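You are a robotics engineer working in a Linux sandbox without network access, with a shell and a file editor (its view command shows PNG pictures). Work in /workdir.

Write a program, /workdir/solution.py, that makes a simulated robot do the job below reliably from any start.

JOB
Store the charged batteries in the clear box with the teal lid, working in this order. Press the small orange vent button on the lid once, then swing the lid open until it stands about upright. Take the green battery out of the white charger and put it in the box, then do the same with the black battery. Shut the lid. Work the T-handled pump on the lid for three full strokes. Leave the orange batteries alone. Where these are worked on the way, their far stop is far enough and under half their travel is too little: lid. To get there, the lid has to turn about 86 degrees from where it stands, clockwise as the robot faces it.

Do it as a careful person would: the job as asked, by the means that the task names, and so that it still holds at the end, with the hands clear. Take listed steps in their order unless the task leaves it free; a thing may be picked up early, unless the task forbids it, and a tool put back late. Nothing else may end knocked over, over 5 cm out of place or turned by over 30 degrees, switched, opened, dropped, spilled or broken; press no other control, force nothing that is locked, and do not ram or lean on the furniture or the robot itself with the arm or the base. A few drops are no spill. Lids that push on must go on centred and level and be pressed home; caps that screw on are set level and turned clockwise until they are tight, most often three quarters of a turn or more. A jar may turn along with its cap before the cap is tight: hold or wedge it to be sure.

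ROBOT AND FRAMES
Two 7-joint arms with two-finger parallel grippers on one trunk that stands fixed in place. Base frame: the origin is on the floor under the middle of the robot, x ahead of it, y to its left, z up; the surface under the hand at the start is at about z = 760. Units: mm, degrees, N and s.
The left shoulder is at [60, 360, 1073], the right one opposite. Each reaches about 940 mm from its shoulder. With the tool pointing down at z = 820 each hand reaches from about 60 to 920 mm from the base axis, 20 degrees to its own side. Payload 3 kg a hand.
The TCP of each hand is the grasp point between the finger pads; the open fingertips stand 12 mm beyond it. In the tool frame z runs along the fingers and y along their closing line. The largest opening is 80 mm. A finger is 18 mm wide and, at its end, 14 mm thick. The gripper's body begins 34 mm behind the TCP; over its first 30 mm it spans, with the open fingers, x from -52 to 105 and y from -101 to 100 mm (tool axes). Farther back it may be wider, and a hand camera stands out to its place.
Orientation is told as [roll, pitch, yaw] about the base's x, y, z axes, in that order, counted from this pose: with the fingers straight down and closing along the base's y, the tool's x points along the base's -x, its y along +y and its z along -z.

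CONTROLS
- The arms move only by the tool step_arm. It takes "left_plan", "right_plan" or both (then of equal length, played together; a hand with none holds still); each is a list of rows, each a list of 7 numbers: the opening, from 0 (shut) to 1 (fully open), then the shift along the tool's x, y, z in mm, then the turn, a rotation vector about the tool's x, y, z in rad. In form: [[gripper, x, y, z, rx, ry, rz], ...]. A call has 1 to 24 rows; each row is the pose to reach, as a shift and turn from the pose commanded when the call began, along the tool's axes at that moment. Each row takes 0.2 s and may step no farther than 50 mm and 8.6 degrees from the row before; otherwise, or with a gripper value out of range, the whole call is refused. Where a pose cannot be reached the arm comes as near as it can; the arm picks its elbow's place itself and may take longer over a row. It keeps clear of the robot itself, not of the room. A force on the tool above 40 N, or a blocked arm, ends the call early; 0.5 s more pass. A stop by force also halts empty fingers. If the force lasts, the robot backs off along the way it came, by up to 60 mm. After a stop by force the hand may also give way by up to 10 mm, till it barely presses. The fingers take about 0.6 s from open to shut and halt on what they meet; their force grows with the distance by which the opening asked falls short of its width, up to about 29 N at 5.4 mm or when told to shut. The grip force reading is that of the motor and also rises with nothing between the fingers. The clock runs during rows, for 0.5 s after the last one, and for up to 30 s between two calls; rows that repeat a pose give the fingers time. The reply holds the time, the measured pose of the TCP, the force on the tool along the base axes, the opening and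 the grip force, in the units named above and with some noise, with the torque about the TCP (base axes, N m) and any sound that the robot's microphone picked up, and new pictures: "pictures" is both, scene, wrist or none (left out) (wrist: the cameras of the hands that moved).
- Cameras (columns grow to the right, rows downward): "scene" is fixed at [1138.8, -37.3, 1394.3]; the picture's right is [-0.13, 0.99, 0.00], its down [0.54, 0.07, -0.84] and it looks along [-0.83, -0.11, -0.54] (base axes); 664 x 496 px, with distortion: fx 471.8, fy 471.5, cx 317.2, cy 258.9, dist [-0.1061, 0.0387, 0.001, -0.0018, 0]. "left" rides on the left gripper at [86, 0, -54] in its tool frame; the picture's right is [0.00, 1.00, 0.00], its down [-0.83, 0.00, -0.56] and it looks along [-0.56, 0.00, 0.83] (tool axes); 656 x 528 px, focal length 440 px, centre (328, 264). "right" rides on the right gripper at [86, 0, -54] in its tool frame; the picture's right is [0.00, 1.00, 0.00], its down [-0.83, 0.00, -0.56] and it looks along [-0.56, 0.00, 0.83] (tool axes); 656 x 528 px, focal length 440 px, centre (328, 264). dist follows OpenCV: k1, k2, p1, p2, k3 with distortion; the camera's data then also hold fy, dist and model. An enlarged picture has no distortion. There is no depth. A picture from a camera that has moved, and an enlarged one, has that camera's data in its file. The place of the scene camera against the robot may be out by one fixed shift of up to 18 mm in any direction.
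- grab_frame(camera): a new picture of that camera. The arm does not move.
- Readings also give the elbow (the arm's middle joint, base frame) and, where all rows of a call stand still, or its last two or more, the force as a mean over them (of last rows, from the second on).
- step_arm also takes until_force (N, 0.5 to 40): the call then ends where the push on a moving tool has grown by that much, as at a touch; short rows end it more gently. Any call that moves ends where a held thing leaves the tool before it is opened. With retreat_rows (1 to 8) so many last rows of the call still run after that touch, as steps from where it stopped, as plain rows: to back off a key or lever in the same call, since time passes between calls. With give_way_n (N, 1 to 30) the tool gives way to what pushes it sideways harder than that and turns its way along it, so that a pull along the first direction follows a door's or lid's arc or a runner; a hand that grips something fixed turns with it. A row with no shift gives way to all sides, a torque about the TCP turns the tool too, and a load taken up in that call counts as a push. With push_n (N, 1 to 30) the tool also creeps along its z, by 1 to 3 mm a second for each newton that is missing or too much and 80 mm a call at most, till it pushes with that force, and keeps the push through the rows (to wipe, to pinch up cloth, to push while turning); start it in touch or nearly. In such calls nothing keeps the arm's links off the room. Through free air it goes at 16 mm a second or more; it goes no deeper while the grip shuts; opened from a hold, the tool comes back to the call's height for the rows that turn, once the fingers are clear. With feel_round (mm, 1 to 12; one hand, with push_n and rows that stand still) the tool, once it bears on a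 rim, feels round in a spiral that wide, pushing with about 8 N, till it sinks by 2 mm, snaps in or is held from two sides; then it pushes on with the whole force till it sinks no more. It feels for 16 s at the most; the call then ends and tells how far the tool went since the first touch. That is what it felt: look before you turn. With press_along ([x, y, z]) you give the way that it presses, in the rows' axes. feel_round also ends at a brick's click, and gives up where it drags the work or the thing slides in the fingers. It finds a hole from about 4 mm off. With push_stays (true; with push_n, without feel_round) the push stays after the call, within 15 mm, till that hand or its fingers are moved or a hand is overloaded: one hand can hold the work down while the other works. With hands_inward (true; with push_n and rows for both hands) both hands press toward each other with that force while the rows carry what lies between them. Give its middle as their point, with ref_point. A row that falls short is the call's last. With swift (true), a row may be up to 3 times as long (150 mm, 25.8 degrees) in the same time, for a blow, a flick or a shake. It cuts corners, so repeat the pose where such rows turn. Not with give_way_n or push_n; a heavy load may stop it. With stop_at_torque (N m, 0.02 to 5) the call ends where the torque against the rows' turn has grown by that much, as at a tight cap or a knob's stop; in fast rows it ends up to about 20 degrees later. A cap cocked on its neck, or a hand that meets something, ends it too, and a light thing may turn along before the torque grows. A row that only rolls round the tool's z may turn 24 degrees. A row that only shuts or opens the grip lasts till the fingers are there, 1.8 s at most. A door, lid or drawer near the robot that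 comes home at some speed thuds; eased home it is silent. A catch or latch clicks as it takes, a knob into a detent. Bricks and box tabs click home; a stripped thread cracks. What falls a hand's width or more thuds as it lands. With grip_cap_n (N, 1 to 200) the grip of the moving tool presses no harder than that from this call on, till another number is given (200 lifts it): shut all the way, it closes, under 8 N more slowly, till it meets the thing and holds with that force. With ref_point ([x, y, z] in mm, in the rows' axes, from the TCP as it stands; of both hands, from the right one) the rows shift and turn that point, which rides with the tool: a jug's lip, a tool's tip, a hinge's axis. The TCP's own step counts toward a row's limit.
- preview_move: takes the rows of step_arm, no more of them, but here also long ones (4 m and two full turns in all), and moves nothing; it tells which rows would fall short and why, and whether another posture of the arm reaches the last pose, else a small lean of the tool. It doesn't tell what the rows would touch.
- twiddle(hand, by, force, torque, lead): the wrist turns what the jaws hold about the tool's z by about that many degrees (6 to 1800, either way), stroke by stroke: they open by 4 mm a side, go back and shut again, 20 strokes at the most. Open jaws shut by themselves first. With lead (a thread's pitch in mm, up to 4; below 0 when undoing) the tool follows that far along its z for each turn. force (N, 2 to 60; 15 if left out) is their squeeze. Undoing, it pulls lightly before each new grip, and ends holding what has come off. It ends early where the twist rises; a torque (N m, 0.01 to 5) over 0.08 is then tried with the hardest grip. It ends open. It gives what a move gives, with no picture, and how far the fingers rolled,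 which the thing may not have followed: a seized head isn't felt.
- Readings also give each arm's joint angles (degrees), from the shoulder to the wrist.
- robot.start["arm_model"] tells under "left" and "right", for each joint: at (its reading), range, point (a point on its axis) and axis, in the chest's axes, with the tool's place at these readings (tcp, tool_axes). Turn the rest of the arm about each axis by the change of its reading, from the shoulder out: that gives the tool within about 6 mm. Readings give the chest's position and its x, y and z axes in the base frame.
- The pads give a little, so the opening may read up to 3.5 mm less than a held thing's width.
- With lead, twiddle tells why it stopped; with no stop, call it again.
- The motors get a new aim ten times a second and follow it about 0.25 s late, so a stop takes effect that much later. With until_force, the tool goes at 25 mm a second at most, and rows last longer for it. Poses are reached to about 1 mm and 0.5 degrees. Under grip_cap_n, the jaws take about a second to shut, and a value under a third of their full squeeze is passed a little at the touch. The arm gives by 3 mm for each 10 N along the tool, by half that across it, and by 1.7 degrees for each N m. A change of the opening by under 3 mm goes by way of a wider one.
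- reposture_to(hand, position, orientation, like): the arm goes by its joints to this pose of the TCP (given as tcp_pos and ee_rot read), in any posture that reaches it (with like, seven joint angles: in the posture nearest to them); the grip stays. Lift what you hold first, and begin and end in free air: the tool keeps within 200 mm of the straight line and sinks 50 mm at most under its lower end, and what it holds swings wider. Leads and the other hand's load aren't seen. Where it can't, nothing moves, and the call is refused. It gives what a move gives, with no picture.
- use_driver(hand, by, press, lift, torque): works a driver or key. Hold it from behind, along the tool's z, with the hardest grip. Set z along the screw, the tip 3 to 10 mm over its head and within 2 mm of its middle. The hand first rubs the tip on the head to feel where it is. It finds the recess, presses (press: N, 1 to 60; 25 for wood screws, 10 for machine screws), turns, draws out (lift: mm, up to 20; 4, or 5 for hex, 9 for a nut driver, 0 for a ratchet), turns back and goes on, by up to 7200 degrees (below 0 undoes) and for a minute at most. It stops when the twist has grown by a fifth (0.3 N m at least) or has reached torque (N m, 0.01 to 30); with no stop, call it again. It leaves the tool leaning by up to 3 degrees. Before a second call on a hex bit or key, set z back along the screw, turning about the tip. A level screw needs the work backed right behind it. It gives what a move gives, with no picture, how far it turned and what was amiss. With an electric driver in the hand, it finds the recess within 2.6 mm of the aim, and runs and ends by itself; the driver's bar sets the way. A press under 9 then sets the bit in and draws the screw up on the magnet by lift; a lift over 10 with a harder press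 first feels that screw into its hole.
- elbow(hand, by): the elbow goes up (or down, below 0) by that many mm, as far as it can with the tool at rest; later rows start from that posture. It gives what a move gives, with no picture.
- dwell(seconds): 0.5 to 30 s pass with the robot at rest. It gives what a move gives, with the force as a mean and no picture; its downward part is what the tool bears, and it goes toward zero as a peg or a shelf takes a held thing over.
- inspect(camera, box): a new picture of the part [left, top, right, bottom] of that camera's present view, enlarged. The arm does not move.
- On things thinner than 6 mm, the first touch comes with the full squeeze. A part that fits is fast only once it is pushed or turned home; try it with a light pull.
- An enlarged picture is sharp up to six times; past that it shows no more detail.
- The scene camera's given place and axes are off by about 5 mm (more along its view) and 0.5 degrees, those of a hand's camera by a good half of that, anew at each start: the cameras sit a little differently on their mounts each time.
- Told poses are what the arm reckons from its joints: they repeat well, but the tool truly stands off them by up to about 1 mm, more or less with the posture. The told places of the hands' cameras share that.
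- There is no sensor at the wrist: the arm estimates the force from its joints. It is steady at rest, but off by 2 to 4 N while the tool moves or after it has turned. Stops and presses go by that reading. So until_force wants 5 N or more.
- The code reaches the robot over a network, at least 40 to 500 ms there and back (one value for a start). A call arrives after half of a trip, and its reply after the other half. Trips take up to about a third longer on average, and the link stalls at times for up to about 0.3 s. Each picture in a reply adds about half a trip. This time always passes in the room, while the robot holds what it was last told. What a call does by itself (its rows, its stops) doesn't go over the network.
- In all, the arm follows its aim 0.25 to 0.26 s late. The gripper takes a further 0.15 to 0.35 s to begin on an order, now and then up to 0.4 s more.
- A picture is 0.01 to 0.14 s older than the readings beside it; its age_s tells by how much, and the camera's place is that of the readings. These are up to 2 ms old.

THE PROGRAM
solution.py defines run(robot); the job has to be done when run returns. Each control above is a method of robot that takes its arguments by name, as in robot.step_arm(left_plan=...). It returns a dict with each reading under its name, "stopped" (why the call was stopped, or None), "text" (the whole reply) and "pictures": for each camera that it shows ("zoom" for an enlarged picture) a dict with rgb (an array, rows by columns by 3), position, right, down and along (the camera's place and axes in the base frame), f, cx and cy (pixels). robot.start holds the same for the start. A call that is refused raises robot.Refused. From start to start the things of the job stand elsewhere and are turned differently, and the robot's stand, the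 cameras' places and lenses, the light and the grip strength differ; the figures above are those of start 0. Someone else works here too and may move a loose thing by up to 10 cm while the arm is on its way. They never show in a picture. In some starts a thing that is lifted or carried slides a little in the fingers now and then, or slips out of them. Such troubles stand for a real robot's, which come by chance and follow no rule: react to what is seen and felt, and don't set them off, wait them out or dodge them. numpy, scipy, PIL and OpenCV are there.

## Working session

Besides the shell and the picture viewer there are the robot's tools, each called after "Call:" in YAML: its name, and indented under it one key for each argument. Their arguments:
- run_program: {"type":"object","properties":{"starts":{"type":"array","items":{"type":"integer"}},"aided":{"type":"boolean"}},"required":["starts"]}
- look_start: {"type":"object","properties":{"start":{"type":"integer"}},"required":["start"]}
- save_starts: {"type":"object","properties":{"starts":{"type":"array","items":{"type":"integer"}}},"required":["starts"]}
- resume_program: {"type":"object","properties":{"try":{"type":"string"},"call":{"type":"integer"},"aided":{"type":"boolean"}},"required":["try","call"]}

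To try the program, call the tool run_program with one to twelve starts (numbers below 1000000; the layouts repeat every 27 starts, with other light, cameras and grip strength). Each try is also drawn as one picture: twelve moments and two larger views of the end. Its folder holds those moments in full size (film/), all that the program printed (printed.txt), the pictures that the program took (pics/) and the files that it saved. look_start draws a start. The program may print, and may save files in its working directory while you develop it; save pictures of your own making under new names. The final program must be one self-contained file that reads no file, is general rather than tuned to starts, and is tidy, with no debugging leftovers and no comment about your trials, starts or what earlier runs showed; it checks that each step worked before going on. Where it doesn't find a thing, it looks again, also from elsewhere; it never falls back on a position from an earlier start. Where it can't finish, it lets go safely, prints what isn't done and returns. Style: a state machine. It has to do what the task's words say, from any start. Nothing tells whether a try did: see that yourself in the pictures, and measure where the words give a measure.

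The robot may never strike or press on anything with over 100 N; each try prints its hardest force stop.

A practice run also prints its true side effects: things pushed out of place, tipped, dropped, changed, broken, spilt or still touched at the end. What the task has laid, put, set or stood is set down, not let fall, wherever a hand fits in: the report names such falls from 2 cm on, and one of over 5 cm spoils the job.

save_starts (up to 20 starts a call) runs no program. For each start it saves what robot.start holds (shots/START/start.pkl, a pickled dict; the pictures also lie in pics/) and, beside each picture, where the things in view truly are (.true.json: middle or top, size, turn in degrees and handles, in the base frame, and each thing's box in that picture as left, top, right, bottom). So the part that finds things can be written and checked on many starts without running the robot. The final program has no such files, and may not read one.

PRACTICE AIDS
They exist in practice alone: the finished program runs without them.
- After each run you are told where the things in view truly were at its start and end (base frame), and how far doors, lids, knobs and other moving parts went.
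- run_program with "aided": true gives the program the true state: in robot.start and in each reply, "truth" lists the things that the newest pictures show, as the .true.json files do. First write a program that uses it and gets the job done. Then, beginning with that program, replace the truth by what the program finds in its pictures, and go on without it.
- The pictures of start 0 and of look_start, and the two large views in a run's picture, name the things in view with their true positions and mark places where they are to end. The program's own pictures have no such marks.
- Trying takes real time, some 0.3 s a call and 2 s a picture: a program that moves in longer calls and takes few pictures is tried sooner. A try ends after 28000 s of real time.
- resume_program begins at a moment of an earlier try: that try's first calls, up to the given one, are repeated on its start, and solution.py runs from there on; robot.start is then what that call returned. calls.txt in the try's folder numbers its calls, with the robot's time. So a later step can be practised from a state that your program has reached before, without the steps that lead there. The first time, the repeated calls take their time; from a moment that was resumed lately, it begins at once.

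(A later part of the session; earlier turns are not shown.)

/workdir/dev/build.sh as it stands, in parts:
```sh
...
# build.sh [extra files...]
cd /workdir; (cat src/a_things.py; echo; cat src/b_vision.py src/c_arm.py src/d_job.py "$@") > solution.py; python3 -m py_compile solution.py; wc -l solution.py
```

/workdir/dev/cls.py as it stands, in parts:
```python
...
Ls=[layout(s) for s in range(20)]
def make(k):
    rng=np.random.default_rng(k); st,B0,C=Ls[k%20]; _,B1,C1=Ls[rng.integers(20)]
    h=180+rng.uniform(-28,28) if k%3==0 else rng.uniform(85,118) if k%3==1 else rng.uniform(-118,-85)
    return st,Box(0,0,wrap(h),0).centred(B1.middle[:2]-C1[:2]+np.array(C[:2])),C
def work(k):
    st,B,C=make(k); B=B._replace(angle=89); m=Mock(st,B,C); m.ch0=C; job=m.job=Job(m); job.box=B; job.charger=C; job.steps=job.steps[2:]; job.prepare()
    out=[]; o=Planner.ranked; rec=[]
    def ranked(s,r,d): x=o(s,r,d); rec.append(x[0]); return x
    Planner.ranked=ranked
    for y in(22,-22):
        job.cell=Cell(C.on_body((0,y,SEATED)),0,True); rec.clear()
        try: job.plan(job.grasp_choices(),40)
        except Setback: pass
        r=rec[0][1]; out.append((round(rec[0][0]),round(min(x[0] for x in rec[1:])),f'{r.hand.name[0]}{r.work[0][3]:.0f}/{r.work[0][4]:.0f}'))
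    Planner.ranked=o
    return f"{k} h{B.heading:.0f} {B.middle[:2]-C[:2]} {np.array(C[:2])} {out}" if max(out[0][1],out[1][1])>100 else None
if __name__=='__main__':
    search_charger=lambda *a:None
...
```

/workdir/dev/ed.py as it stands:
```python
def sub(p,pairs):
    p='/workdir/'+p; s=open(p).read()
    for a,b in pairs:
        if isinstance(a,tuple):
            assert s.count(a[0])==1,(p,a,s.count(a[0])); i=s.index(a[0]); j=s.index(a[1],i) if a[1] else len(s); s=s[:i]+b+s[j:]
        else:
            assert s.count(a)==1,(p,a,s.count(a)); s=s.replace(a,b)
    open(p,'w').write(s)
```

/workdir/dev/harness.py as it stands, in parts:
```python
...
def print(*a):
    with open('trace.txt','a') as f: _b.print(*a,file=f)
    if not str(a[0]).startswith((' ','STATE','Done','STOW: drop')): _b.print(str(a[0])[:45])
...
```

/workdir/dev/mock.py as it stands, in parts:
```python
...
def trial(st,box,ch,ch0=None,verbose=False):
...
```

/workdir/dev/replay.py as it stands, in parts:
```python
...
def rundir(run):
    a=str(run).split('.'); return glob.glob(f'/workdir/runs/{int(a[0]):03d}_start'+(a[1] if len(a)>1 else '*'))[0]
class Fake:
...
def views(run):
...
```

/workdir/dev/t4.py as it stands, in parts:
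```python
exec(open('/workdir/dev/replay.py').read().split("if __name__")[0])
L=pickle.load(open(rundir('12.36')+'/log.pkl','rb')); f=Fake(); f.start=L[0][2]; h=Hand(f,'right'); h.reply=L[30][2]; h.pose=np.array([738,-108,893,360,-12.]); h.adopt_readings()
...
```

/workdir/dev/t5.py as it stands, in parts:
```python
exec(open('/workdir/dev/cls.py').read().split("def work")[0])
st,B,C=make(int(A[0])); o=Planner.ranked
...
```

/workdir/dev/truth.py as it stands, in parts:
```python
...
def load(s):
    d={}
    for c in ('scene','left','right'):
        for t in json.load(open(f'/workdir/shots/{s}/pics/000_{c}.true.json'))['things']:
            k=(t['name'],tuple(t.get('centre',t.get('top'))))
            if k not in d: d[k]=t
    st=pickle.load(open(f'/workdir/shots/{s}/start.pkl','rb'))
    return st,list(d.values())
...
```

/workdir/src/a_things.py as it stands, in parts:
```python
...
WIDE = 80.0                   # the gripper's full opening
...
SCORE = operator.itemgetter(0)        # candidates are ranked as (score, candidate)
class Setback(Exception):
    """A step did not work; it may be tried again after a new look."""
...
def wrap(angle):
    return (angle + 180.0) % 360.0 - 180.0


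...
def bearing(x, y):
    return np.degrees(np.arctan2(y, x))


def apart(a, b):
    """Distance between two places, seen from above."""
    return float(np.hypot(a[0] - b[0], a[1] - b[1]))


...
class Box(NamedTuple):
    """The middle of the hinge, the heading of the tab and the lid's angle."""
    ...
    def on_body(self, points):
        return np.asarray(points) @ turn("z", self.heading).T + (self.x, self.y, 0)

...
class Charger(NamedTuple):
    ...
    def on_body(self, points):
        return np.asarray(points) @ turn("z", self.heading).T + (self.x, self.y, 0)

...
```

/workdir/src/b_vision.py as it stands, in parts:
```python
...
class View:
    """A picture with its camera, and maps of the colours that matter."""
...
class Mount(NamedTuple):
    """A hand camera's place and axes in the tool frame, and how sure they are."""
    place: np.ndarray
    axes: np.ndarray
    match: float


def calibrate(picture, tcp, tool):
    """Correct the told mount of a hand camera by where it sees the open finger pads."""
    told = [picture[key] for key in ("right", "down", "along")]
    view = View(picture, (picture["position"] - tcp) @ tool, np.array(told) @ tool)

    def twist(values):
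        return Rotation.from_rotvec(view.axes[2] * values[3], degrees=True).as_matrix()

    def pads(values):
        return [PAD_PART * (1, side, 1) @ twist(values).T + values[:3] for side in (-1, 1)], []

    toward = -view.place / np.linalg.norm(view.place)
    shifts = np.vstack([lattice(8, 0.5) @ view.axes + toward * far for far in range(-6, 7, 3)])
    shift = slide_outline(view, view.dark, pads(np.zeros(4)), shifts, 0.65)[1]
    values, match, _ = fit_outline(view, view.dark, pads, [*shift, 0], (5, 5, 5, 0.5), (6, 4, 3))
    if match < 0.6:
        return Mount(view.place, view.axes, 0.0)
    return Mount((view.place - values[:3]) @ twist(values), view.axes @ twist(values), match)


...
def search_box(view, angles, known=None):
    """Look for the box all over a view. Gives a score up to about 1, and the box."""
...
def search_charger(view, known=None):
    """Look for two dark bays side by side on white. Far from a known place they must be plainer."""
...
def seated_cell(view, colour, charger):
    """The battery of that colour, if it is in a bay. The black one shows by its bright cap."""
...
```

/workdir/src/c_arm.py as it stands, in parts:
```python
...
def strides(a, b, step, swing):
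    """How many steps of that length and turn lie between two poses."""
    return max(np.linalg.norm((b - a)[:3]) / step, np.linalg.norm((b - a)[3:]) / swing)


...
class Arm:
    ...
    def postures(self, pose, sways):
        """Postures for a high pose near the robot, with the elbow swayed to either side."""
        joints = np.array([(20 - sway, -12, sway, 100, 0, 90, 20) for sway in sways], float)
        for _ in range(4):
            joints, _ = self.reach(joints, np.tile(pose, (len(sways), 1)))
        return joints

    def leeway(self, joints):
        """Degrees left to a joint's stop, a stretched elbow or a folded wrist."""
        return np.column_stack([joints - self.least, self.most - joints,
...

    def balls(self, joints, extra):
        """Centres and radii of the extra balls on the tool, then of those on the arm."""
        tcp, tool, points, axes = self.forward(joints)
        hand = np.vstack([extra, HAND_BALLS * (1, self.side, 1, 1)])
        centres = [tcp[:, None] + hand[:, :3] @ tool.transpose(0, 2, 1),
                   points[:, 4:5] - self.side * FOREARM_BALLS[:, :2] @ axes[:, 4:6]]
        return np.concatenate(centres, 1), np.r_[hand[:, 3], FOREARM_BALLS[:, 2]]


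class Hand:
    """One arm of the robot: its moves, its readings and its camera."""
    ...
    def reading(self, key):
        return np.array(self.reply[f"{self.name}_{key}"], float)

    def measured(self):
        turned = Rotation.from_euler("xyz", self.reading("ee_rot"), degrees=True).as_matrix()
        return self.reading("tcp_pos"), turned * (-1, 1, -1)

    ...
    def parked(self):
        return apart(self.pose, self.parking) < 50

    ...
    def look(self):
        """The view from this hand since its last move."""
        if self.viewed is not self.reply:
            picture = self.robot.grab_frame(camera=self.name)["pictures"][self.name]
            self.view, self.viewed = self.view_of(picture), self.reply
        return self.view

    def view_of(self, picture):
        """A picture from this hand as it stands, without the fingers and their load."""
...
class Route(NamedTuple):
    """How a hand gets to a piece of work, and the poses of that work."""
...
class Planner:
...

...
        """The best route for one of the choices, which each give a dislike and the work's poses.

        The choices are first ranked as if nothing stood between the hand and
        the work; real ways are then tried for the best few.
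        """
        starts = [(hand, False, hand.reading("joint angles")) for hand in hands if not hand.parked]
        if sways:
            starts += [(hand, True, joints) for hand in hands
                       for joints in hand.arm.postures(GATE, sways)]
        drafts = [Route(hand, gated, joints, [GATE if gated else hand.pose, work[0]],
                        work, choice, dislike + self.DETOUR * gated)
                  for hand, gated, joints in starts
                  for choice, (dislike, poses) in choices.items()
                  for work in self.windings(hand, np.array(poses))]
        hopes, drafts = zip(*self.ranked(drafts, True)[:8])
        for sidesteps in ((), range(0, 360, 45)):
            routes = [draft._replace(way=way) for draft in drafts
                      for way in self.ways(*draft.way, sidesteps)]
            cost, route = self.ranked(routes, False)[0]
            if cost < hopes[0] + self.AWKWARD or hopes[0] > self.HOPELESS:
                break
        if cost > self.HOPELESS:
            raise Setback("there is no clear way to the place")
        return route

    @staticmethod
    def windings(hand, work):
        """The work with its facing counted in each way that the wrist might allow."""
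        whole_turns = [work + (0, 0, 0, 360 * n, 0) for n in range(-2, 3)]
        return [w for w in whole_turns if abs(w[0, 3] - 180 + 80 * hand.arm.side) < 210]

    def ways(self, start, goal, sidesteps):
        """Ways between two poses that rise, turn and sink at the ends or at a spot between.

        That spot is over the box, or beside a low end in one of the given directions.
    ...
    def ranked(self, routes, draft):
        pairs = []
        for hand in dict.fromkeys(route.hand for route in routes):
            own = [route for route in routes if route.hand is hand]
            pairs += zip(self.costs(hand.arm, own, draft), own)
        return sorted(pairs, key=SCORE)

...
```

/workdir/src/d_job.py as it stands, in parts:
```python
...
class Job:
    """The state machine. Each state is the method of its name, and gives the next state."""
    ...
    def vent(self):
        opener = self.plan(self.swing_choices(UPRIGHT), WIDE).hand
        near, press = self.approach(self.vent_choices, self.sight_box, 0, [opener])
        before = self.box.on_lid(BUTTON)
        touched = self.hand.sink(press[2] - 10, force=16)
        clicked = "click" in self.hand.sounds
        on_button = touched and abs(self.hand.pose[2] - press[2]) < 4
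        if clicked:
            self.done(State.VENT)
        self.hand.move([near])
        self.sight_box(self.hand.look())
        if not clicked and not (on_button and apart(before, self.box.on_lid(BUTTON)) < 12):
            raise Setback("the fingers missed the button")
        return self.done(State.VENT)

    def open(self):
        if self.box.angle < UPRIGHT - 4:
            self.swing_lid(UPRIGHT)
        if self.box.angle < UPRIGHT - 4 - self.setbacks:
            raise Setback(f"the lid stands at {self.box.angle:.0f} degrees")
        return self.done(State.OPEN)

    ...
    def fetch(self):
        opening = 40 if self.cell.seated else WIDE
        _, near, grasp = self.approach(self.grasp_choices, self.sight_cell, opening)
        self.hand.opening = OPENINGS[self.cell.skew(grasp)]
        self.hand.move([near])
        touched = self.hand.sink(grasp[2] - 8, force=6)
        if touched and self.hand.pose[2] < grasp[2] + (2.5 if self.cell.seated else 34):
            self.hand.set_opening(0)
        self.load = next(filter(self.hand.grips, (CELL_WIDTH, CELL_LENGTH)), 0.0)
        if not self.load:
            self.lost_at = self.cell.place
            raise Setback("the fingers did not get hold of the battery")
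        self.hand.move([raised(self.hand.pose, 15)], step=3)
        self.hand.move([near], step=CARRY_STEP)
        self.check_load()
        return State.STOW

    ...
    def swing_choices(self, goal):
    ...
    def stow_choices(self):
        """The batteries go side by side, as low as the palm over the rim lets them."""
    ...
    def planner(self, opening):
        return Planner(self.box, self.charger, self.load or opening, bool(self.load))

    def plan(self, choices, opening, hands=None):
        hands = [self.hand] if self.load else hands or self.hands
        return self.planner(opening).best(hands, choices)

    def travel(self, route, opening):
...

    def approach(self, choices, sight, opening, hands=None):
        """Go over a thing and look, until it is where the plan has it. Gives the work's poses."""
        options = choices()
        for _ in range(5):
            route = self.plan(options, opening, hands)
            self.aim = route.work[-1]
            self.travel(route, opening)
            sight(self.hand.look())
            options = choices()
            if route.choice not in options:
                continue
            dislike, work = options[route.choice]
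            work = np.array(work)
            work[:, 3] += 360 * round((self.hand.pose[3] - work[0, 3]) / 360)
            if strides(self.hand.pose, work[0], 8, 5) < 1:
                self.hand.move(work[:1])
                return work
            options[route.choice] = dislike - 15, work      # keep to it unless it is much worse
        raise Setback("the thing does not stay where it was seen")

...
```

```bash
cd /workdir && python3 - <<'E'
import sys; sys.path.insert(0,'dev')
from ed import sub
sub('src/c_arm.py',[
(('        """Degrees left to a joint','    def balls'),'''        """Degrees left to a joint's stop, a locked shoulder, a straight elbow or a folded wrist."""
        shoulder = np.hypot(joints[:, 1], np.abs(joints[:, 2]) - 90)
        return np.column_stack([joints - self.least, self.most - joints,
                                shoulder - 20, joints[:, 3] - 38, 145 - joints[:, 5]]).min(1)

''')])
E
cat > dev/t6.py <<'E'
exec(open('/workdir/dev/cls.py').read().split("def work")[0])
def work(k):
    r=trial(*(make(k) if k>=20 else Ls[k])); import re
    a,b=r.split('\n'); return f"{k} "+re.sub(r'\^\d+|\w\w:','',a)+' |'+re.sub(r'\((..)[^)]*\)','',b.strip())[:130]
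if __name__=='__main__':
    for r in mp.Pool(2).imap(work,map(int,A)): print(r,flush=True)
E
export OMP_NUM_THREADS=1 OPENBLAS_NUM_THREADS=1; time timeout 575 python3 dev/t6.py 25 31 85 49 54 $(seq 0 19)
```

```text
25 t215+12 G-13l85/-18 l85/0 G-33r180/8 r85/-10 r180/12 r85/-10 G-13l85/0 l175/0 |lamp28 fan92 wall193 lee4 lid15 rim24
31 t211+12 G-33l87/-18 l87/0 G-33r180/8 r87/0 r180/12 r87/-10 G-33l87/0 l177/0 |lamp110 fan93 wall193 lee9 lid15 rim24
85 t206+12 G15l101/-18 l101/0 l0/16 l101/0 G-33r180/16 G-33r101/0 r101/0 r191/0 |lamp28 fan100 wall182 lee12 lid15 rim41
49 t208+16 G61r105/-18 r105/0 r180/12 r105/0 G-13r360/-20 r105/0 r105/0 r195/0 |lamp58 fan96 wall150 lee3 lid9 rim8
54 t223+17 G-33l181/-18 l181/-20 G-13r360/-28 G15r181/-10 G-33r360/-28 r181/-10 r181/10 r271/0 |lamp42 fan50 wall103 lee3 lid1 rim49
0 t221+13 G-33l104/-18 l104/0 G15l0/4 l104/0 G-33r360/-20 G-33r104/0 r104/0 r194/0 |lamp66 fan85 wall150 lee13 lid9 rim32
1 t211+13 G-33l107/-18 l77/0 G-33r180/-4 r102/-10 r360/0 r412/-20 G-33l77/0 l167/0 |lamp42 fan92 wall189 lee9 lid12 rim34
2 t209+13 G-13l101/-18 l71/0 G-33r180/4 r406/-20 r360/-4 r406/-20 G-33l71/0 l161/0 |lamp32 fan95 wall185 lee23 lid16 rim44
3 t194+12 G15r285/-18 r285/-10 r180/-20 r285/-10 r180/-16 r285/-10 r285/-0 r375/0 |lamp11 fan92 wall210 lee28 lid15 rim45
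4 t186+11 G15r269/-18 r269/0 r360/-8 r269/-20 r360/-4 r269/0 r269/0 r359/0 |lamp62 fan95 wall182 lee19 lid10 rim44
5 t203+13 G-33l17/-18 l17/-20 G-33r360/0 r377/-20 r360/0 r377/-20 r377/0 r287/0 |lamp28 fan94 wall189 lee4 lid15 rim44
6 t181+11 G42r345/-18 r345/-20 r360/8 r345/-20 r360/4 r345/-20 r345/-0 r255/0 |lamp73 fan93 wall193 lee12 lid15 rim42
7 t190+11 G42r262/-18 r262/-20 r180/-12 r262/-10 r180/-8 r262/-10 r262/-0 r352/0 |lamp68 fan93 wall253 lee13 lid15 rim45
8 t193+12 G-13l10/-18 l10/-20 l0/0 l10/-20 l0/0 l10/-20 l10/10 G42l100/0 |lamp37 fan94 wall189 lee9 lid15 rim46
9 t183+10 G15r333/-18 r333/-10 r360/0 r333/-20 r360/4 r333/-20 r333/-0 r243/0 |lamp58 fan93 wall189 lee38 lid15 rim46
10 t204+15 G-33l20/-18 l20/-10 G15r360/0 r380/-20 r360/0 r380/-20 r380/-0 r290/0 |lamp125 fan94 wall189 lee15 lid15 rim46
11 t225+11 G15l105/-18 l75/0 l180/-12 G61l75/0 G-33r180/0 r410/-20 G-13l75/0 l-15/0 |lamp18 fan94 wall243 lee8 lid16 rim44
12 t185+10 G-13l21/-18 l21/-10 l0/0 l21/-20 l0/-4 l21/-20 l21/-0 l111/0 |lamp94 fan95 wall185 lee14 lid15 rim46
13 t195+11 G42r295/-18 r295/-20 r180/-8 r295/-10 r180/-8 r295/-10 r295/-0 r385/0 |lamp104 fan93 wall253 lee24 lid15 rim49
14 t200+12 G42r343/-18 r343/-10 G-33r180/4 r343/-20 r180/-4 r343/-20 r343/10 r253/0 |lamp42 fan93 wall233 lee27 lid15 rim27
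15 t191+10 G15r271/-18 r271/-20 r180/-16 r271/-10 r180/-12 r271/-10 r271/-0 r361/0 |lamp145 fan92 wall258 lee11 lid15 rim40
16 t206+10 G-33l185/-18 l185/-20 G42r360/24 r185/-10 r180/-16 r185/-10 r185/-0 r275/0 |lamp127 fan92 wall220 lee16 lid10 rim49
17 t219+14 G61l281/-18 l281/-10 G-33l180/0 G61l281/-10 l180/0 l281/-10 G-13r281/-0 r191/0 |lamp83 fan94 wall243 lee9 lid15 rim46
18 t220+12 G42l112/-18 l82/0 G-13r180/8 G61r107/-10 r180/4 r107/-10 G-33l82/0 l172/0 |lamp52 fan96 wall216 lee11 lid13 rim44
19 t219+11 G15l113/-18 l83/0 G-13l180/0 l83/0 G-33r180/8 r108/-10 G-13l83/0 l-7/0 |lamp34 fan94 wall194 lee12 lid10 rim44
real	2m36.219s
user	5m3.283s
sys	0m0.624s
```

```bash
cd /workdir && python3 - <<'E'
import sys; sys.path.insert(0,'dev')
from ed import sub
sub('src/c_arm.py',[
(('    def best(self, hands, choices','        for sidesteps in'),'''    def best(self, hands, choices, sequel=None, sways=SWAYS):
        """The best route for one of the choices, which each give a dislike and the work's poses.

        The choices are first ranked as if nothing stood between the hand and
        the work; real ways are then tried for the best few. A posture that
        also suits the choices of the sequel is preferred.
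        """
        starts = [(hand, False, hand.reading("joint angles")) for hand in hands if not hand.parked]
        if sways:
            starts += [(hand, True, joints) for hand in hands
                       for joints in hand.arm.postures(GATE, sways)]
        burdens = np.zeros(len(starts))
        later = self.drafts(starts, burdens, sequel or {})
        for n, (_, gated, joints) in enumerate(starts):
            costs = [cost for cost, draft in later if draft.joints is joints]
            burdens[n] = self.DETOUR * gated + min([self.AWKWARD, *costs])
        hopes, drafts = zip(*self.drafts(starts, burdens, choices)[:8])
'''),
('''    @staticmethod
    def windings''','''    def drafts(self, starts, burdens, choices):
        """Straight routes from each start to each choice, ranked."""
        routes = [Route(hand, gated, joints, [GATE if gated else hand.pose, work[0]],
                        work, choice, dislike + burden)
                  for (hand, gated, joints), burden in zip(starts, burdens)
                  for choice, (dislike, poses) in choices.items()
                  for work in self.windings(hand, np.array(poses))]
        return self.ranked(routes, True)

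    @staticmethod
    def windings'''),
])
sub('src/d_job.py',[
('''        opener = self.plan(self.swing_choices(UPRIGHT), WIDE).hand
        near, press = self.approach(self.vent_choices, self.sight_box, 0, [opener])
''','''        sequel = self.swing_choices(UPRIGHT)
        near, press = self.approach(self.vent_choices, self.sight_box, 0, sequel)
'''),
('''        opening = 40 if self.cell.seated else WIDE
        _, near, grasp = self.approach(self.grasp_choices, self.sight_cell, opening)
''','''        opening, sequel = (40, self.stow_choices()) if self.cell.seated else (WIDE, None)
        _, near, grasp = self.approach(self.grasp_choices, self.sight_cell, opening, sequel)
'''),
('''    def plan(self, choices, opening, hands=None):
        hands = [self.hand] if self.load else hands or self.hands
        return self.planner(opening).best(hands, choices)
''','''    def plan(self, choices, opening, sequel=None):
        hands = [self.hand] if self.load else self.hands
        return self.planner(opening).best(hands, choices, sequel)
'''),
('sight, opening, hands=None):','sight, opening, sequel=None):'),
('self.plan(options, opening, hands)','self.plan(options, opening, sequel)'),
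])
E
export OMP_NUM_THREADS=1 OPENBLAS_NUM_THREADS=1; time timeout 575 python3 dev/t6.py 25 31 85 49 54 $(seq 0 19)
```

```text
25 t220+9 G-13l85/-18 l85/0 G15l0/16 l85/0 G-33r180/12 r85/-10 G-13l85/0 l175/0 |lamp28 fan93 wall193 lee6 lid15 rim34
31 t218+11 G-33l87/-18 l87/0 G15l0/12 l87/0 G-33r180/12 r87/0 G-33l87/0 l177/0 |lamp110 fan98 wall194 lee11 lid15 rim33
85 t206+16 G15l101/-18 l101/0 l0/16 l101/0 G-33r180/16 G-33r101/0 r101/0 r191/0 |lamp28 fan100 wall182 lee12 lid15 rim41
49 t202+15 G-33r135/-18 r105/0 r180/16 r105/0 r360/-20 r105/0 r105/0 r195/0 |lamp58 fan106 wall150 lee3 lid9 rim15
54 t224+22 G-13l181/-18 l181/-20 G-13r360/-28 G15r181/-10 r211/12 r181/0 G-33r360/-28 r181/-10 r181/10 r271/0 |lamp42 fan51 wall103 lee3 lid1 rim49 ['STOW: there is no clear way to the place', 'RECOVER: there is no clear way to the place']
0 t221+12 G-33l104/-18 l104/0 G15l0/4 l104/0 G-33r360/-20 G-33r104/0 r104/0 r194/0 |lamp66 fan85 wall150 lee13 lid9 rim32
1 t222+13 G-33l107/-18 l77/0 G42l0/24 l77/0 G-33r360/0 r412/-20 G-33l77/0 l167/0 |lamp42 fan89 wall189 lee10 lid13 rim44
2 t209+12 G-13l101/-18 l71/0 G-13r180/8 r406/-20 r360/-4 r406/-20 G-33l71/0 l161/0 |lamp32 fan95 wall185 lee23 lid16 rim44
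3 t186+13 G-33r285/-18 r285/-20 r180/0 r285/-10 r180/-4 r285/-10 r285/-0 r195/0 |lamp11 fan93 wall243 lee15 lid15 rim49
4 t190+12 G61r269/-18 r269/0 r180/8 r269/0 r180/-12 r269/0 r269/0 r179/0 |lamp62 fan88 wall194 lee19 lid15 rim43
5 t212+14 G-33l17/-18 l17/-20 G15r180/8 r377/-20 r180/-8 r377/-20 r377/-0 r287/0 |lamp28 fan93 wall216 lee4 lid10 rim29
6 t193+13 G-13r345/-18 r345/-20 G42r360/8 r345/-20 r360/4 r345/-20 r345/-0 r435/0 |lamp73 fan93 wall193 lee7 lid13 rim42
7 t185+12 G-33r262/-18 r262/-20 r180/-12 r262/-10 r360/8 r262/-10 r262/-0 r172/0 |lamp68 fan93 wall198 lee14 lid15 rim45
8 t194+14 G-13l10/-18 l10/-20 G-13l180/0 l10/-20 l0/0 l10/-20 l10/-0 l100/0 |lamp37 fan100 wall189 lee12 lid12 rim46
9 t183+13 G15r333/-18 r333/-10 r360/0 r333/-20 r360/4 r333/-20 r333/-0 r243/0 |lamp58 fan93 wall189 lee38 lid15 rim46
10 t186+13 G42r380/-18 r380/-10 r360/0 r380/-20 r360/0 r380/-20 r380/-0 r290/0 |lamp125 fan94 wall189 lee10 lid15 rim46
11 t222+14 G15l105/-18 l75/0 G-33r180/4 r410/-20 r180/0 r410/-20 G-13l75/0 l-15/0 |lamp16 fan94 wall233 lee8 lid16 rim44
12 t185+12 G-13l21/-18 l21/-10 l0/0 l21/-20 l0/-4 l21/-20 l21/-0 l111/0 |lamp94 fan95 wall185 lee14 lid15 rim46
13 t195+12 G42r295/-18 r295/-20 r180/-8 r295/-10 r180/-8 r295/-10 r295/-0 r385/0 |lamp104 fan93 wall253 lee24 lid15 rim49
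14 t183+11 G-13r343/-18 r343/-20 r360/0 r343/-20 r360/0 r343/-20 r343/10 r253/0 |lamp42 fan94 wall189 lee14 lid15 rim49
15 t185+12 G-33r271/-18 r271/-20 r360/16 r271/-10 r360/12 r271/-10 r271/-0 r181/0 |lamp145 fan92 wall203 lee11 lid15 rim49
16 t206+11 G15l185/-18 l185/-20 G42r360/24 r185/-10 r180/-16 r185/-10 r185/-0 r275/0 |lamp127 fan92 wall220 lee16 lid10 rim49
17 t196+12 G61l281/-18 l281/-10 G-33r180/-4 r281/-10 r180/-4 r281/-10 r281/-0 r191/0 |lamp83 fan93 wall248 lee9 lid15 rim46
18 t220+12 G42l112/-18 l82/0 G-13r180/8 G61r107/-10 r180/4 r107/-10 G-33l82/0 l172/0 |lamp52 fan96 wall216 lee11 lid13 rim44
19 t223+12 G15l113/-18 l83/0 l0/-4 G42l83/0 G-13r180/8 r418/-20 G-13l83/0 l-7/0 |lamp34 fan94 wall185 lee12 lid11 rim44
real	2m49.353s
user	5m22.875s
sys	0m0.784s
```

```bash
cd /workdir && python3 - <<'E'
import sys; sys.path.insert(0,'dev')
from ed import sub
sub('src/c_arm.py',[
(('    def best(self, hands, choices','        for sidesteps in'),'''    def best(self, hands, choices, sways=SWAYS):
        """The best route for one of the choices, which each give a dislike and the work's poses.

        The choices are first ranked as if nothing stood between the hand and
        the work; real ways are then tried for the best few.
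        """
        starts = [(hand, False, hand.reading("joint angles")) for hand in hands if not hand.parked]
        if sways:
            starts += [(hand, True, joints) for hand in hands
                       for joints in hand.arm.postures(GATE, sways)]
        drafts = [Route(hand, gated, joints, [GATE if gated else hand.pose, work[0]],
                        work, choice, dislike + self.DETOUR * gated)
                  for hand, gated, joints in starts
                  for choice, (dislike, poses) in choices.items()
                  for work in self.windings(hand, np.array(poses))]
        hopes, drafts = zip(*self.ranked(drafts, True)[:8])
'''),
(('    def drafts(self','    @staticmethod\n    def windings'),''),
])
sub('src/d_job.py',[(b,a) for a,b in [
('''        opener = self.plan(self.swing_choices(UPRIGHT), WIDE).hand
        near, press = self.approach(self.vent_choices, self.sight_box, 0, [opener])
''','''        sequel = self.swing_choices(UPRIGHT)
        near, press = self.approach(self.vent_choices, self.sight_box, 0, sequel)
'''),
('''        opening = 40 if self.cell.seated else WIDE
        _, near, grasp = self.approach(self.grasp_choices, self.sight_cell, opening)
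''','''        opening, sequel = (40, self.stow_choices()) if self.cell.seated else (WIDE, None)
        _, near, grasp = self.approach(self.grasp_choices, self.sight_cell, opening, sequel)
'''),
('''    def plan(self, choices, opening, hands=None):
        hands = [self.hand] if self.load else hands or self.hands
        return self.planner(opening).best(hands, choices)
''','''    def plan(self, choices, opening, sequel=None):
        hands = [self.hand] if self.load else self.hands
        return self.planner(opening).best(hands, choices, sequel)
'''),
('sight, opening, hands=None):','sight, opening, sequel=None):'),
('self.plan(options, opening, hands)','self.plan(options, opening, sequel)'),
]])
E
cat dev/mkdrop.py; cat dev/drops.py | head -30; python3 - <<'E'
import pickle,glob
for a,b in((1,28),(4,31),(9,36)):
    s=pickle.load(open(f'/workdir/shots/{a}/start.pkl','rb')); t=pickle.load(open(f'/workdir/runs/012_start{b}/log.pkl','rb'))[0][2]
    print(s['left_tcp_pos'],t['left_tcp_pos'],s['right_tcp_pos'],t['right_tcp_pos'],s['pictures']['scene']['position'],t['pictures']['scene']['position'],s['chest position'],t['chest position'])
for a in range(20):
    s=pickle.load(open(f'/workdir/shots/{a}/start.pkl','rb')); print([int(x) for x in s['left_tcp_pos']+s['right_tcp_pos']],int(s['chest position'][2]),end=' | ')
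E
```

```text
"mkdrop.py start:colour:fraction ... -> dev/drops.py"
import sys,pickle
D={}
for a in sys.argv[1:]:
    s,c,f=a.split(':'); st=pickle.load(open(f'/workdir/shots/{s}/start.pkl','rb')); D.setdefault(tuple(st['left_tcp_pos']),{})[c]=float(f)
open('/workdir/dev/drops.py','w').write(f'_DROPS={D}\n'+'''
def _setup(job,spy):
    todo=dict(next((v for k,v in _DROPS.items() if np.abs(np.subtract(k,spy.start['left_tcp_pos'])).max()<1),{}))
    def hook(name,kw):
        if name!='step_arm' or not job.steps: return
        key='left_plan' if 'left_plan' in kw else 'right_plan'; rows=kw[key]; c=job.steps[0].colour[:1]
        if job.steps[0].state is State.PUMP and len(rows)==12 and rows[-1][3]>30 and job.strokes==1:
            r=spy.r.grab_frame(camera='scene'); print('      TOP',[(t['name'],t['now']) for t in r['truth'] if 'now' in t and t['name'] in('lid','pump handle')])
        if job.load and c in todo and np.hypot(*rows[-1][1:3])>80:
            k=max(1,int(len(rows)*todo.pop(c))); last=rows[k-1][1:]
            spy.r.step_arm(**{key:(rows[:k]+[[.5]+last]*3)[:24]}); r=spy.r.step_arm(**{key:[[0]*7]*2}); r['stopped']='FORCED DROP'; return r
    spy.hook=hook
''')
_DROPS={(548.8, 83.6, 1261.2): {'g': 0.3, 'b': 0.4}, (590.4, 306.1, 1269.9): {'g': 0.5, 'b': 0.1}, (511.6, 366.1, 1263.6): {'g': 0.2, 'b': 0.3}, (507.9, 129.7, 1228.1): {'g': 0.6, 'b': 0.5}, (625.5, 231.2, 1205.6): {'g': 0.4, 'b': 0.7}, (624.4, 245.0, 1269.0): {'g': 0.2, 'b': 0.6}, (511.7, 252.7, 1217.8): {'g': 0.5, 'b': 0.3}, (627.3, 198.9, 1241.7): {'g': 0.45, 'b': 0.55}, (467.4, 242.2, 1245.0): {'g': 0.25, 'b': 0.2}}

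def _setup(job,spy):
    todo=dict(next((v for k,v in _DROPS.items() if np.abs(np.subtract(k,spy.start['left_tcp_pos'])).max()<1),{}))
    def hook(name,kw):
        if name!='step_arm' or not job.steps: return
        key='left_plan' if 'left_plan' in kw else 'right_plan'; rows=kw[key]; c=job.steps[0].colour[:1]
        if job.steps[0].state is State.PUMP and len(rows)==12 and rows[-1][3]>30 and job.strokes==1:
            r=spy.r.grab_frame(camera='scene'); print('      TOP',[(t['name'],t['now']) for t in r['truth'] if 'now' in t and t['name'] in('lid','pump handle')])
        if job.load and c in todo and np.hypot(*rows[-1][1:3])>80:
            k=max(1,int(len(rows)*todo.pop(c))); last=rows[k-1][1:]
            spy.r.step_arm(**{key:(rows[:k]+[[.5]+last]*3)[:24]}); r=spy.r.step_arm(**{key:[[0]*7]*2}); r['stopped']='FORCED DROP'; return r
    spy.hook=hook
[646.4, 189.0, 1187.6] [519.5, 125.4, 1261.7] [562.7, -344.1, 1161.5] [574.3, -344.8, 1245.3] [1011.8   87.9 1634.5] [1070.2  205.5 1516.6] [-0.1, 0.0, 1072.9] [-0.1, 0.2, 1073.1]
[548.8, 83.6, 1261.2] [544.1, 83.4, 1265.3] [521.3, -405.1, 1173.8] [411.5, -355.5, 1189.4] [1164.2 -191.8 1465.3] [1071.6  276.3 1429.3] [-0.1, 0.0, 1072.9] [0.1, -0.1, 1073.0]
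[560.1, 173.7, 1208.0] [534.0, 136.5, 1248.4] [620.3, -322.7, 1191.3] [531.8, -345.5, 1213.1] [ 280.6 -796.4 1483.4] [ 950.1   35.3 1672.3] [-0.2, -0.0, 1073.0] [0.2, 0.0, 1072.8]
[576, 87, 1256, 482, -350, 1209] 1072 | [646, 189, 1187, 562, -344, 1161] 1072 | [507, 129, 1228, 579, -372, 1263] 1072 | [520, 421, 1178, 485, 0, 1213] 1073 | [548, 83, 1261, 521, -405, 1173] 1072 | [627, 198, 1241, 493, -222, 1206] 1073 | [588, 282, 1220, 575, -307, 1213] 1073 | [625, 231, 1205, 605, -205, 1174] 1073 | [590, 306, 1269, 557, -105, 1215] 1072 | [560, 173, 1208, 620, -322, 1191] 1073 | [514, 165, 1200, 419, -334, 1177] 1072 | [470, 319, 1204, 476, -89, 1207] 1073 | [511, 366, 1263, 567, -122, 1267] 1072 | [477, 303, 1177, 569, -139, 1222] 1073 | [624, 245, 1269, 558, -238, 1256] 1073 | [467, 242, 1245, 626, -265, 1242] 1072 | [511, 252, 1217, 605, -189, 1251] 1073 | [460, 402, 1228, 586, -10, 1184] 1073 | [590, 203, 1222, 465, -255, 1183] 1072 | [567, 335, 1223, 548, -165, 1263] 1072 | 
```

Call:
save_starts:
  starts: [54,55,56,57,58,59,60,61,62,63,64,65,66,67,68,69,70,71,72,73]

```text
shots/54: start.pkl, pics/000_scene.true.json, pics/000_right.true.json, pics/000_left.true.json
shots/55: start.pkl, pics/000_scene.true.json, pics/000_right.true.json, pics/000_left.true.json
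shots/56: start.pkl, pics/000_scene.true.json, pics/000_right.true.json, pics/000_left.true.json
shots/57: start.pkl, pics/000_scene.true.json, pics/000_right.true.json, pics/000_left.true.json
shots/58: start.pkl, pics/000_scene.true.json, pics/000_right.true.json, pics/000_left.true.json
shots/59: start.pkl, pics/000_scene.true.json, pics/000_right.true.json, pics/000_left.true.json
shots/60: start.pkl, pics/000_scene.true.json, pics/000_right.true.json, pics/000_left.true.json
shots/61: start.pkl, pics/000_scene.true.json, pics/000_right.true.json, pics/000_left.true.json
shots/62: start.pkl, pics/000_scene.true.json, pics/000_right.true.json, pics/000_left.true.json
shots/63: start.pkl, pics/000_scene.true.json, pics/000_right.true.json, pics/000_left.true.json
shots/64: start.pkl, pics/000_scene.true.json, pics/000_right.true.json, pics/000_left.true.json
shots/65: start.pkl, pics/000_scene.true.json, pics/000_right.true.json, pics/000_left.true.json
shots/66: start.pkl, pics/000_scene.true.json, pics/000_right.true.json, pics/000_left.true.json
shots/67: start.pkl, pics/000_scene.true.json, pics/000_right.true.json, pics/000_left.true.json
shots/68: start.pkl, pics/000_scene.true.json, pics/000_right.true.json, pics/000_left.true.json
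shots/69: start.pkl, pics/000_scene.true.json, pics/000_right.true.json, pics/000_left.true.json
shots/70: start.pkl, pics/000_scene.true.json, pics/000_right.true.json, pics/000_left.true.json
shots/71: start.pkl, pics/000_scene.true.json, pics/000_right.true.json, pics/000_left.true.json
shots/72: start.pkl, pics/000_scene.true.json, pics/000_right.true.json, pics/000_left.true.json
shots/73: start.pkl, pics/000_scene.true.json, pics/000_right.true.json, pics/000_left.true.json
```

```bash
cd /workdir && ls shots | tr '\n' ' '; cat dev/truth.py
```

```text
0 1 10 11 12 13 14 15 16 17 18 19 2 3 4 5 54 55 56 57 58 59 6 60 61 62 63 64 65 66 67 68 69 7 70 71 72 73 8 9 import json,glob,pickle,sys
import numpy as np
def load(s):
    d={}
    for c in ('scene','left','right'):
        for t in json.load(open(f'/workdir/shots/{s}/pics/000_{c}.true.json'))['things']:
            k=(t['name'],tuple(t.get('centre',t.get('top'))))
            if k not in d: d[k]=t
    st=pickle.load(open(f'/workdir/shots/{s}/start.pkl','rb'))
    return st,list(d.values())
def starts(): return sorted(int(p.split('/')[-1]) for p in glob.glob('/workdir/shots/*'))
if __name__=='__main__':
  names={}
  for s in starts():
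    st,T=load(s)
    for t in T: names.setdefault(t['name'],(s,t))
    g=lambda n:[t for t in T if t['name']==n]
    l=g('lid')[0]; h=np.array(l['handles'][0]); p=np.array(l['pivot']); u=(h-p)[:2]; L=np.linalg.norm(u); u/=L; v=np.array([-u[1],u[0]])
    loc=lambda q:(round(float((np.array(q)-p)[:2]@u),1),round(float((np.array(q)-p)[:2]@v),1))
    b=[t['centre'] for t in g('rechargeable battery') if t['centre'][2]>780]
    c=np.mean(b,0)
    cen=p[:2]+u*83
    print(s,'box',cen.round(),'dir',round(np.degrees(np.arctan2(u[1],u[0]))),'L',round(L,1),'vent',loc(g('vent key')[0]['centre']),'pump',loc(g('pump handle')[0]['centre']),'chg',c[:2],'rel',(cen-c[:2]).round(),np.round(st['left_tcp_pos']),np.round(st['right_tcp_pos']))
  for n,(s,t) in names.items(): print(s,t)
```

```bash
cd /workdir && cat > dev/t7.py <<'E'
exec(open('/workdir/dev/replay.py').read().split("if __name__")[0])
import truth,multiprocessing as mp
def work(s):
    st,T=truth.load(s); _,T=truth.load(s%27 if s%27<20 else s); l=[t for t in T if t['name']=='lid'][0]; u=np.subtract(l['handles'][0],l['pivot']); B=Box(*l['pivot'][:2],bearing(*u[:2]),0)
    C=np.mean([t['centre'] for t in T if t['name']=='rechargeable battery' and t['centre'][2]>780],0)
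    f=Fake(); f.start=st; job=Job(f); p=st['pictures']['scene']; v=View(p,p['position']-job.scene_error)
    sc,b=search_box(v,(0,)); c=search_charger(v)
    o=f"{s} cal {job.hands[0].mount.match:.2f} {job.hands[1].mount.match:.2f} box {sc:.2f} "+(f"{apart(b.middle,B.middle):.0f}/{wrap(b.heading-B.heading):.0f}" if b else '-')+' ch '+(f"{apart(c,C):.0f} "+''.join('-' if x is None else 'y' if apart(x.place,c.on_body((0,0,0))+(0,y,0))<8 else 'X' for col,y in(('green',22),('black',-22)) for x in [seated_cell(v,col,c)]) if c else '-')
    for h in job.hands:
        v=h.view_of(st['pictures'][h.name]); sc,b=search_box(v,(0,)); c=search_charger(v)
        o+=f" |{sc:.2f} "+(f"{apart(b.middle,B.middle):.0f}/{wrap(b.heading-B.heading):.0f}" if b and sc>.3 else '')+(f" c{apart(c,C):.0f}" if c else '')
    return o
if __name__=='__main__':
    cv2.setNumThreads(1)
    for r in mp.Pool(2).imap(work,map(int,sys.argv[1:])): print(r)
E
export OMP_NUM_THREADS=1 OPENBLAS_NUM_THREADS=1; time timeout 575 python3 dev/t7.py $(seq 54 73)
```

```text
54 cal 0.97 0.93 box 0.97 4/-1 ch 3 yy |0.56 2/0 c3 |0.45 1/0 c5
55 cal 0.94 0.93 box 0.06 197/-32 ch 2 yy |1.00 1/0 c0 |0.69 4/0 c4
56 cal 0.94 0.91 box 0.60 8/1 ch 5 yy |0.36 2/0 c6 |0.37 1/0 c3
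57 cal 0.95 0.86 box 0.98 2/0 ch 1 yy |0.38 2/-0 |0.36 3/0 c1
58 cal 0.96 0.89 box 0.87 0/0 ch 3 yy |0.31 5/180 c4 |0.30 483/0 c3
59 cal 0.96 0.95 box 0.93 1/-0 ch 3 yy |0.62 0/0 c3 |0.32 0/-0 c2
60 cal 0.96 0.85 box 0.95 3/-0 ch 5 yy |0.79 1/-0 c5 |0.59 1/0 c5
61 cal 0.92 0.78 box 0.88 3/1 ch 4 yy |0.70 1/-0 c5 |0.66 1/-0 c3
62 cal 0.66 0.92 box 0.94 2/1 ch 2 yy |0.72 1/-0 c5 |0.19  c1
63 cal 0.96 0.91 box 0.69 1/-0 ch 2 yy |0.44 1/-0 c3 |0.75 2/-0 c2
64 cal 0.99 0.94 box 0.99 2/-1 ch 3 yy |0.41 1/-1 c5 |0.70 2/0 c1
65 cal 0.80 0.97 box 1.00 6/-0 ch 5 yy |0.52 1/0 |0.26  c5
66 cal 0.92 0.95 box 0.95 1/-1 ch 3 yy |1.00 2/-0 c6 |0.53 2/-0 c0
67 cal 0.96 0.82 box 0.92 3/1 ch 2 yy |0.43 4/0 |0.00  c2
68 cal 0.96 0.91 box 0.68 8/-4 ch 2 yy |0.13  c2 |0.61 3/0 c3
69 cal 0.96 0.94 box 0.94 18/-1 ch - |0.53 2/-0 c4 |1.00 2/0 c2
70 cal 0.91 0.88 box 1.00 4/-1 ch 2 yy |0.35 0/-0 c2 |0.45 0/0 c2
71 cal 0.76 0.98 box 1.00 4/1 ch 1 yy |0.49 3/-0 |0.65 2/0 c1
72 cal 0.91 0.89 box 1.00 3/-1 ch 4 yy |1.00 2/-0 c6 |0.35 2/-0 c4
73 cal 0.96 0.95 box 0.94 2/-2 ch 2 yy |0.19  c1 |0.18  c4
real	1m38.485s
user	2m57.950s
sys	0m2.687s
```

```bash
cd /workdir && cat > dev/t8.py <<'E'
exec(open('/workdir/dev/replay.py').read().split("if __name__")[0])
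D=[];M=[]
for run in('12.28','12.33','12.40','12.37'):
    L=pickle.load(open(rundir(run)+'/log.pkl','rb')); st=L[0][2]; del L; f=Fake(); f.start=st; told={}; k=0
    for h in('left','right'):
        tcp,tool=Hand(f,h).measured(); p=st['pictures'][h]; told[h]=((p['position']-tcp)@tool,np.array([p[k] for k in('right','down','along')])@tool)
    for n,c,v,B,bats in views(run):
        if c=='scene': continue
        tcp,tool=v.hand.measured(); p=v.pic; R=np.array([p[k] for k in('right','down','along')])@tool
        D.append((np.linalg.norm((p['position']-tcp)@tool-told[c][0]),np.degrees(Rotation.from_matrix(R@told[c][1].T).magnitude())))
        if v.hand.reading('width')>79.5 and k<12:
            k+=1; m=calibrate(p,tcp,tool); M.append((m.match,v.hand.mount.match,*(m.place-v.hand.mount.place)))
np.set_printoptions(precision=2); print(np.percentile(D,[50,90,99,100],axis=0).T); M=np.array(M); print(np.percentile(M[:,0],[0,10,50]),np.percentile(np.abs(M[M[:,0]>0,2:]),[50,90,100],axis=0))
E
timeout 500 python3 dev/t8.py
```

```text
[[1.88 2.5  2.99 3.13]
 [0.1  0.15 0.2  0.23]]
[0.   0.73 0.83] [[0.14 0.15 0.1 ]
 [0.42 0.3  0.25]
 [0.53 0.4  0.31]]
```

```bash
cd /workdir && cat > dev/t8.py <<'E'
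exec(open('/workdir/dev/replay.py').read().split("if __name__")[0])
for run in('12.28','12.33','12.40'):
    L=pickle.load(open(rundir(run)+'/log.pkl','rb')); st=L[0][2]; print([k for k in L[3][2]]); del L; f=Fake(); f.start=st; told={}; D={'left':[],'right':[]}
    for h in('left','right'):
        tcp,tool=Hand(f,h).measured(); p=st['pictures'][h]; told[h]=(p['position']-tcp)@tool
    for n,c,v,B,bats in views(run):
        if c=='scene': continue
        tcp,tool=v.hand.measured(); D[c].append((v.pic['position']-tcp)@tool)
    np.set_printoptions(precision=2)
    for h in D:
        if D[h]: print(run,h,told[h],np.mean(D[h],0),np.std(D[h],0),np.abs(D[h]-np.mean(D[h],0)).max(0))
E
timeout 500 python3 dev/t8.py
```

```text
['stopped', 'text', 'taken', 'truth', 'pictures']
12.28 left [ 85.4   0.3 -54.9] [ 86.68   0.44 -54.86] [0.64 0.54 0.28] [1.28 1.81 0.5 ]
12.28 right [ 85.69   1.1  -53.95] [ 86.64   0.25 -53.87] [0.52 0.66 0.24] [1.49 1.13 0.43]
['stopped', 'text', 'taken', 'truth', 'pictures']
12.33 left [ 87.2   -0.04 -54.65] [ 86.1    0.13 -54.86] [0.64 0.4  0.23] [0.96 0.55 0.33]
12.33 right [ 87.    -0.45 -54.  ] [ 85.8    0.48 -54.07] [0.56 0.37 0.35] [1.3  1.21 1.06]
['stopped', 'text', 'taken', 'truth', 'pictures']
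12.40 left [ 85.4    0.91 -55.3 ] [ 85.3   -0.88 -55.57] [0. 0. 0.] [0. 0. 0.]
12.40 right [ 85.5    1.3  -53.65] [ 85.45  -0.71 -53.96] [0.44 0.82 0.24] [1.54 2.31 0.5 ]
```

```bash
cd /workdir && python3 - <<'E'
import sys; sys.path.insert(0,'dev')
from ed import sub
sub('src/b_vision.py',[
('''    """A hand camera's place and axes in the tool frame, and how sure they are."""
    place: np.ndarray
    axes: np.ndarray
    match: float
''','''    """A hand camera's place and axes in the tool frame, and how sure they are."""
    score: float
    place: np.ndarray
    axes: np.ndarray
'''),
('Mount(view.place, view.axes, 0.0)','Mount(0.0, view.place, view.axes)'),
('Mount((view.place - values[:3]) @ twist(values), view.axes @ twist(values), match)','Mount(match, (view.place - values[:3]) @ twist(values), view.axes @ twist(values))')])
sub('src/c_arm.py',[
('''            self.view, self.viewed = self.view_of(picture), self.reply
''','''            if self.mount.score < 0.75 and self.reading("width") > WIDE - 0.5:
                self.mount = max(self.mount, calibrate(picture, *self.measured()), key=SCORE)
            self.view, self.viewed = self.view_of(picture), self.reply
'''),
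('return apart(self.pose, self.parking) < 50','return strides(self.pose, self.parking, 9, 10) < 1')])
E
bash dev/build.sh; awk 'length>100{print FILENAME": "FNR": "length}' src/*.py; python3 -m pyflakes solution.py 2>&1 | head; python3 - <<'E'
import re
s=open('/workdir/solution.py').read()
for n in sorted(set(re.findall(r'^\s*def (\w+)',s,re.M)+re.findall(r'^([A-Z_]+) ?[=,]',s,re.M))):
    if len(re.findall(r'\b'+n+r'\b',s))<2: print('once:',n)
E
cat > dev/t9.py <<'E'
exec(open('/workdir/dev/cls.py').read().split("def work")[0])
def bad(self): raise Setback('x')
for name in('stow','vent','fetch','shut','pump','locate','prepare'):
    o=getattr(Job,name); setattr(Job,name,bad); r=trial(*Ls[9]); setattr(Job,name,o); print(name,r.split('\n')[0][-70:],r[-150:])
E
timeout 500 python3 dev/t9.py
```

```text
1427 solution.py
src/d_job.py: 308: 101
python3.13: No module named pyflakes
once: fetch
once: finish
once: let_go
once: locate
once: prepare
once: recover
once: seek
once: stow
stow 100 re:r333/12^1100 re:r333/12^1100 re:r333/12^1100 le:G42r360/32^1100  'STOW: x', 'STOW: x', 'Not done: put the green battery in the box; put the black battery in the box; shut the lid; work the pump for three strokes.']
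vent t16+0  ss the vent button; open the lid; put the green battery in the box; put the black battery in the box; shut the lid; work the pump for three strokes.']
fetch 2^1100 re:r333/12^1100 re:r333/12^1100 re:r333/12^1100 re:r333/12^1100 FETCH: x', 'FETCH: x', 'Not done: put the green battery in the box; put the black battery in the box; shut the lid; work the pump for three strokes.']
shut 2^1100 re:r333/12^1100 re:r333/12^1100 re:r333/12^1100 re:r333/12^1100 ', 'SHUT: x', 'SHUT: x', 'SHUT: x', 'SHUT: x', 'SHUT: x', 'SHUT: x', 'SHUT: x', 'SHUT: x', 'Not done: shut the lid; work the pump for three strokes.']
pump 2^1100 re:r333/12^1100 re:r333/12^1100 re:r333/12^1100 re:r333/12^1100 : x', 'PUMP: x', 'PUMP: x', 'PUMP: x', 'PUMP: x', 'PUMP: x', 'PUMP: x', 'PUMP: x', 'PUMP: x', 'PUMP: x', 'Not done: work the pump for three strokes.']
locate t12+0  ss the vent button; open the lid; put the green battery in the box; put the black battery in the box; shut the lid; work the pump for three strokes.']
prepare t8+0  ss the vent button; open the lid; put the green battery in the box; put the black battery in the box; shut the lid; work the pump for three strokes.']
```

```bash
cd /workdir && grep -A28 'STATE pump' runs/012_start28/trace.txt | cut -c1-175 | grep -v ' T '; grep -h 'heard' runs/012_*/trace.txt | sed 's/.*heard: //; s/ stop.*//' | sort | uniq -c
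```

```text
STATE pump
    best 0.6s left [ 565.8  -48.9 1015.   168.     0. ] top 1015
  #219 t577.9 l n19 [566.1, -48.8, 1014.7] [-0.1, 0.0, -11.9] F [-0.6, 2.2, -0.8] w 40.0 0.1 [74, 26, -40, 98, 19, 62, 15]
  #220 grab_frame {'camera': 'left'}
    sight_box 0.0s [ 550.4 -120.    78.1    0. ]
  #221 t579.0 l n2 [566.0, -48.8, 1014.7] [-0.1, 0.0, -11.9] F [-0.4, 2.6, -0.7] w 40.0 0.0 [74, 26, -40, 98, 19, 62, 15]
  #222 t584.0 l n15 until_force=8.0 [565.2, -48.6, 935.0] [-0.1, 0.0, -11.9] F [-0.9, -1.7, 1.1] w 40.0 0.1 [72, 32, -38, 102, 24, 54, 12]
  #223 t585.4 l n2 grip_cap_n=200 [565.2, -48.8, 934.6] [-0.1, 0.0, -11.9] F [-0.6, -1.9, 0.6] w 14.8 35.4 [72, 32, -38, 102, 24, 53, 12] heard: thud
  #224 t586.8 l n4 [565.5, -48.3, 934.2] [-0.3, 0.0, -12.0] F [-0.9, -0.4, 2.6] w 14.8 34.9 [72, 32, -38, 102, 24, 53, 11]
  #225 t589.7 l n12 [565.2, -48.8, 974.6] [0.0, 0.1, -12.0] F [2.0, -1.6, -3.0] w 14.8 35.2 [73, 28, -39, 101, 21, 58, 13] heard: thud
  #226 t592.7 l n12 [565.2, -48.8, 934.6] [-0.1, 0.0, -12.0] F [1.1, -0.2, -0.9] w 14.8 35.3 [71, 31, -37, 102, 23, 53, 12]
  #227 t595.8 l n12 [565.3, -48.8, 974.6] [0.0, 0.1, -12.0] F [1.4, -1.3, -4.7] w 14.8 35.0 [73, 28, -40, 100, 21, 58, 13] heard: thud
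  #228 t598.8 l n12 [565.0, -48.6, 934.2] [-0.1, 0.0, -12.0] F [0.5, -1.1, 0.3] w 14.8 34.7 [72, 31, -37, 102, 23, 53, 12]
  #229 t601.8 l n12 [565.1, -48.9, 974.4] [0.0, 0.0, -12.0] F [0.7, -0.8, -5.3] w 14.8 34.8 [73, 28, -39, 101, 20, 58, 14] heard: thud
  #230 t604.7 l n12 [565.3, -48.7, 934.5] [-0.2, 0.0, -12.0] F [-0.3, -2.0, -0.5] w 14.8 34.6 [72, 32, -38, 102, 24, 53, 12]
  #231 t606.1 l n2 grip_cap_n=200 [565.3, -48.8, 934.5] [-0.2, 0.0, -12.0] F [-0.2, -2.5, -0.2] w 39.8 0.0 [72, 32, -38, 102, 24, 53, 12]
  #232 t607.2 l n3 [565.3, -48.3, 1015.4] [-0.1, 0.0, -12.0] F [-0.4, -0.6, -1.0] w 39.8 0.1 [73, 25, -40, 98, 18, 62, 15]
  #233 grab_frame {'camera': 'left'}
    sight_box 0.0s [ 550.1 -119.5   78.1    0. ]
Done: work the pump for three strokes.
STATE finish
    best 0.1s left [ 420.     0.  1270.   168.1    0. ] top 1270
  #234 t609.7 l n8 [419.6, 0.7, 1270.8] [-0.2, -0.1, -12.0] F [0.4, -1.2, -0.8] w 39.8 0.0 [89, -11, -39, 98, -7, 89, 38]
  #235 t612.7 repo l [420.2, 460.4, 1269.6] [-0.1, 0.1, 0.0] [8, -33, -16, 120, -9, 92, -5] [7, -33, -16, 120, -8, 92, -6]
The job is done.
     10 click
     37 thud
```

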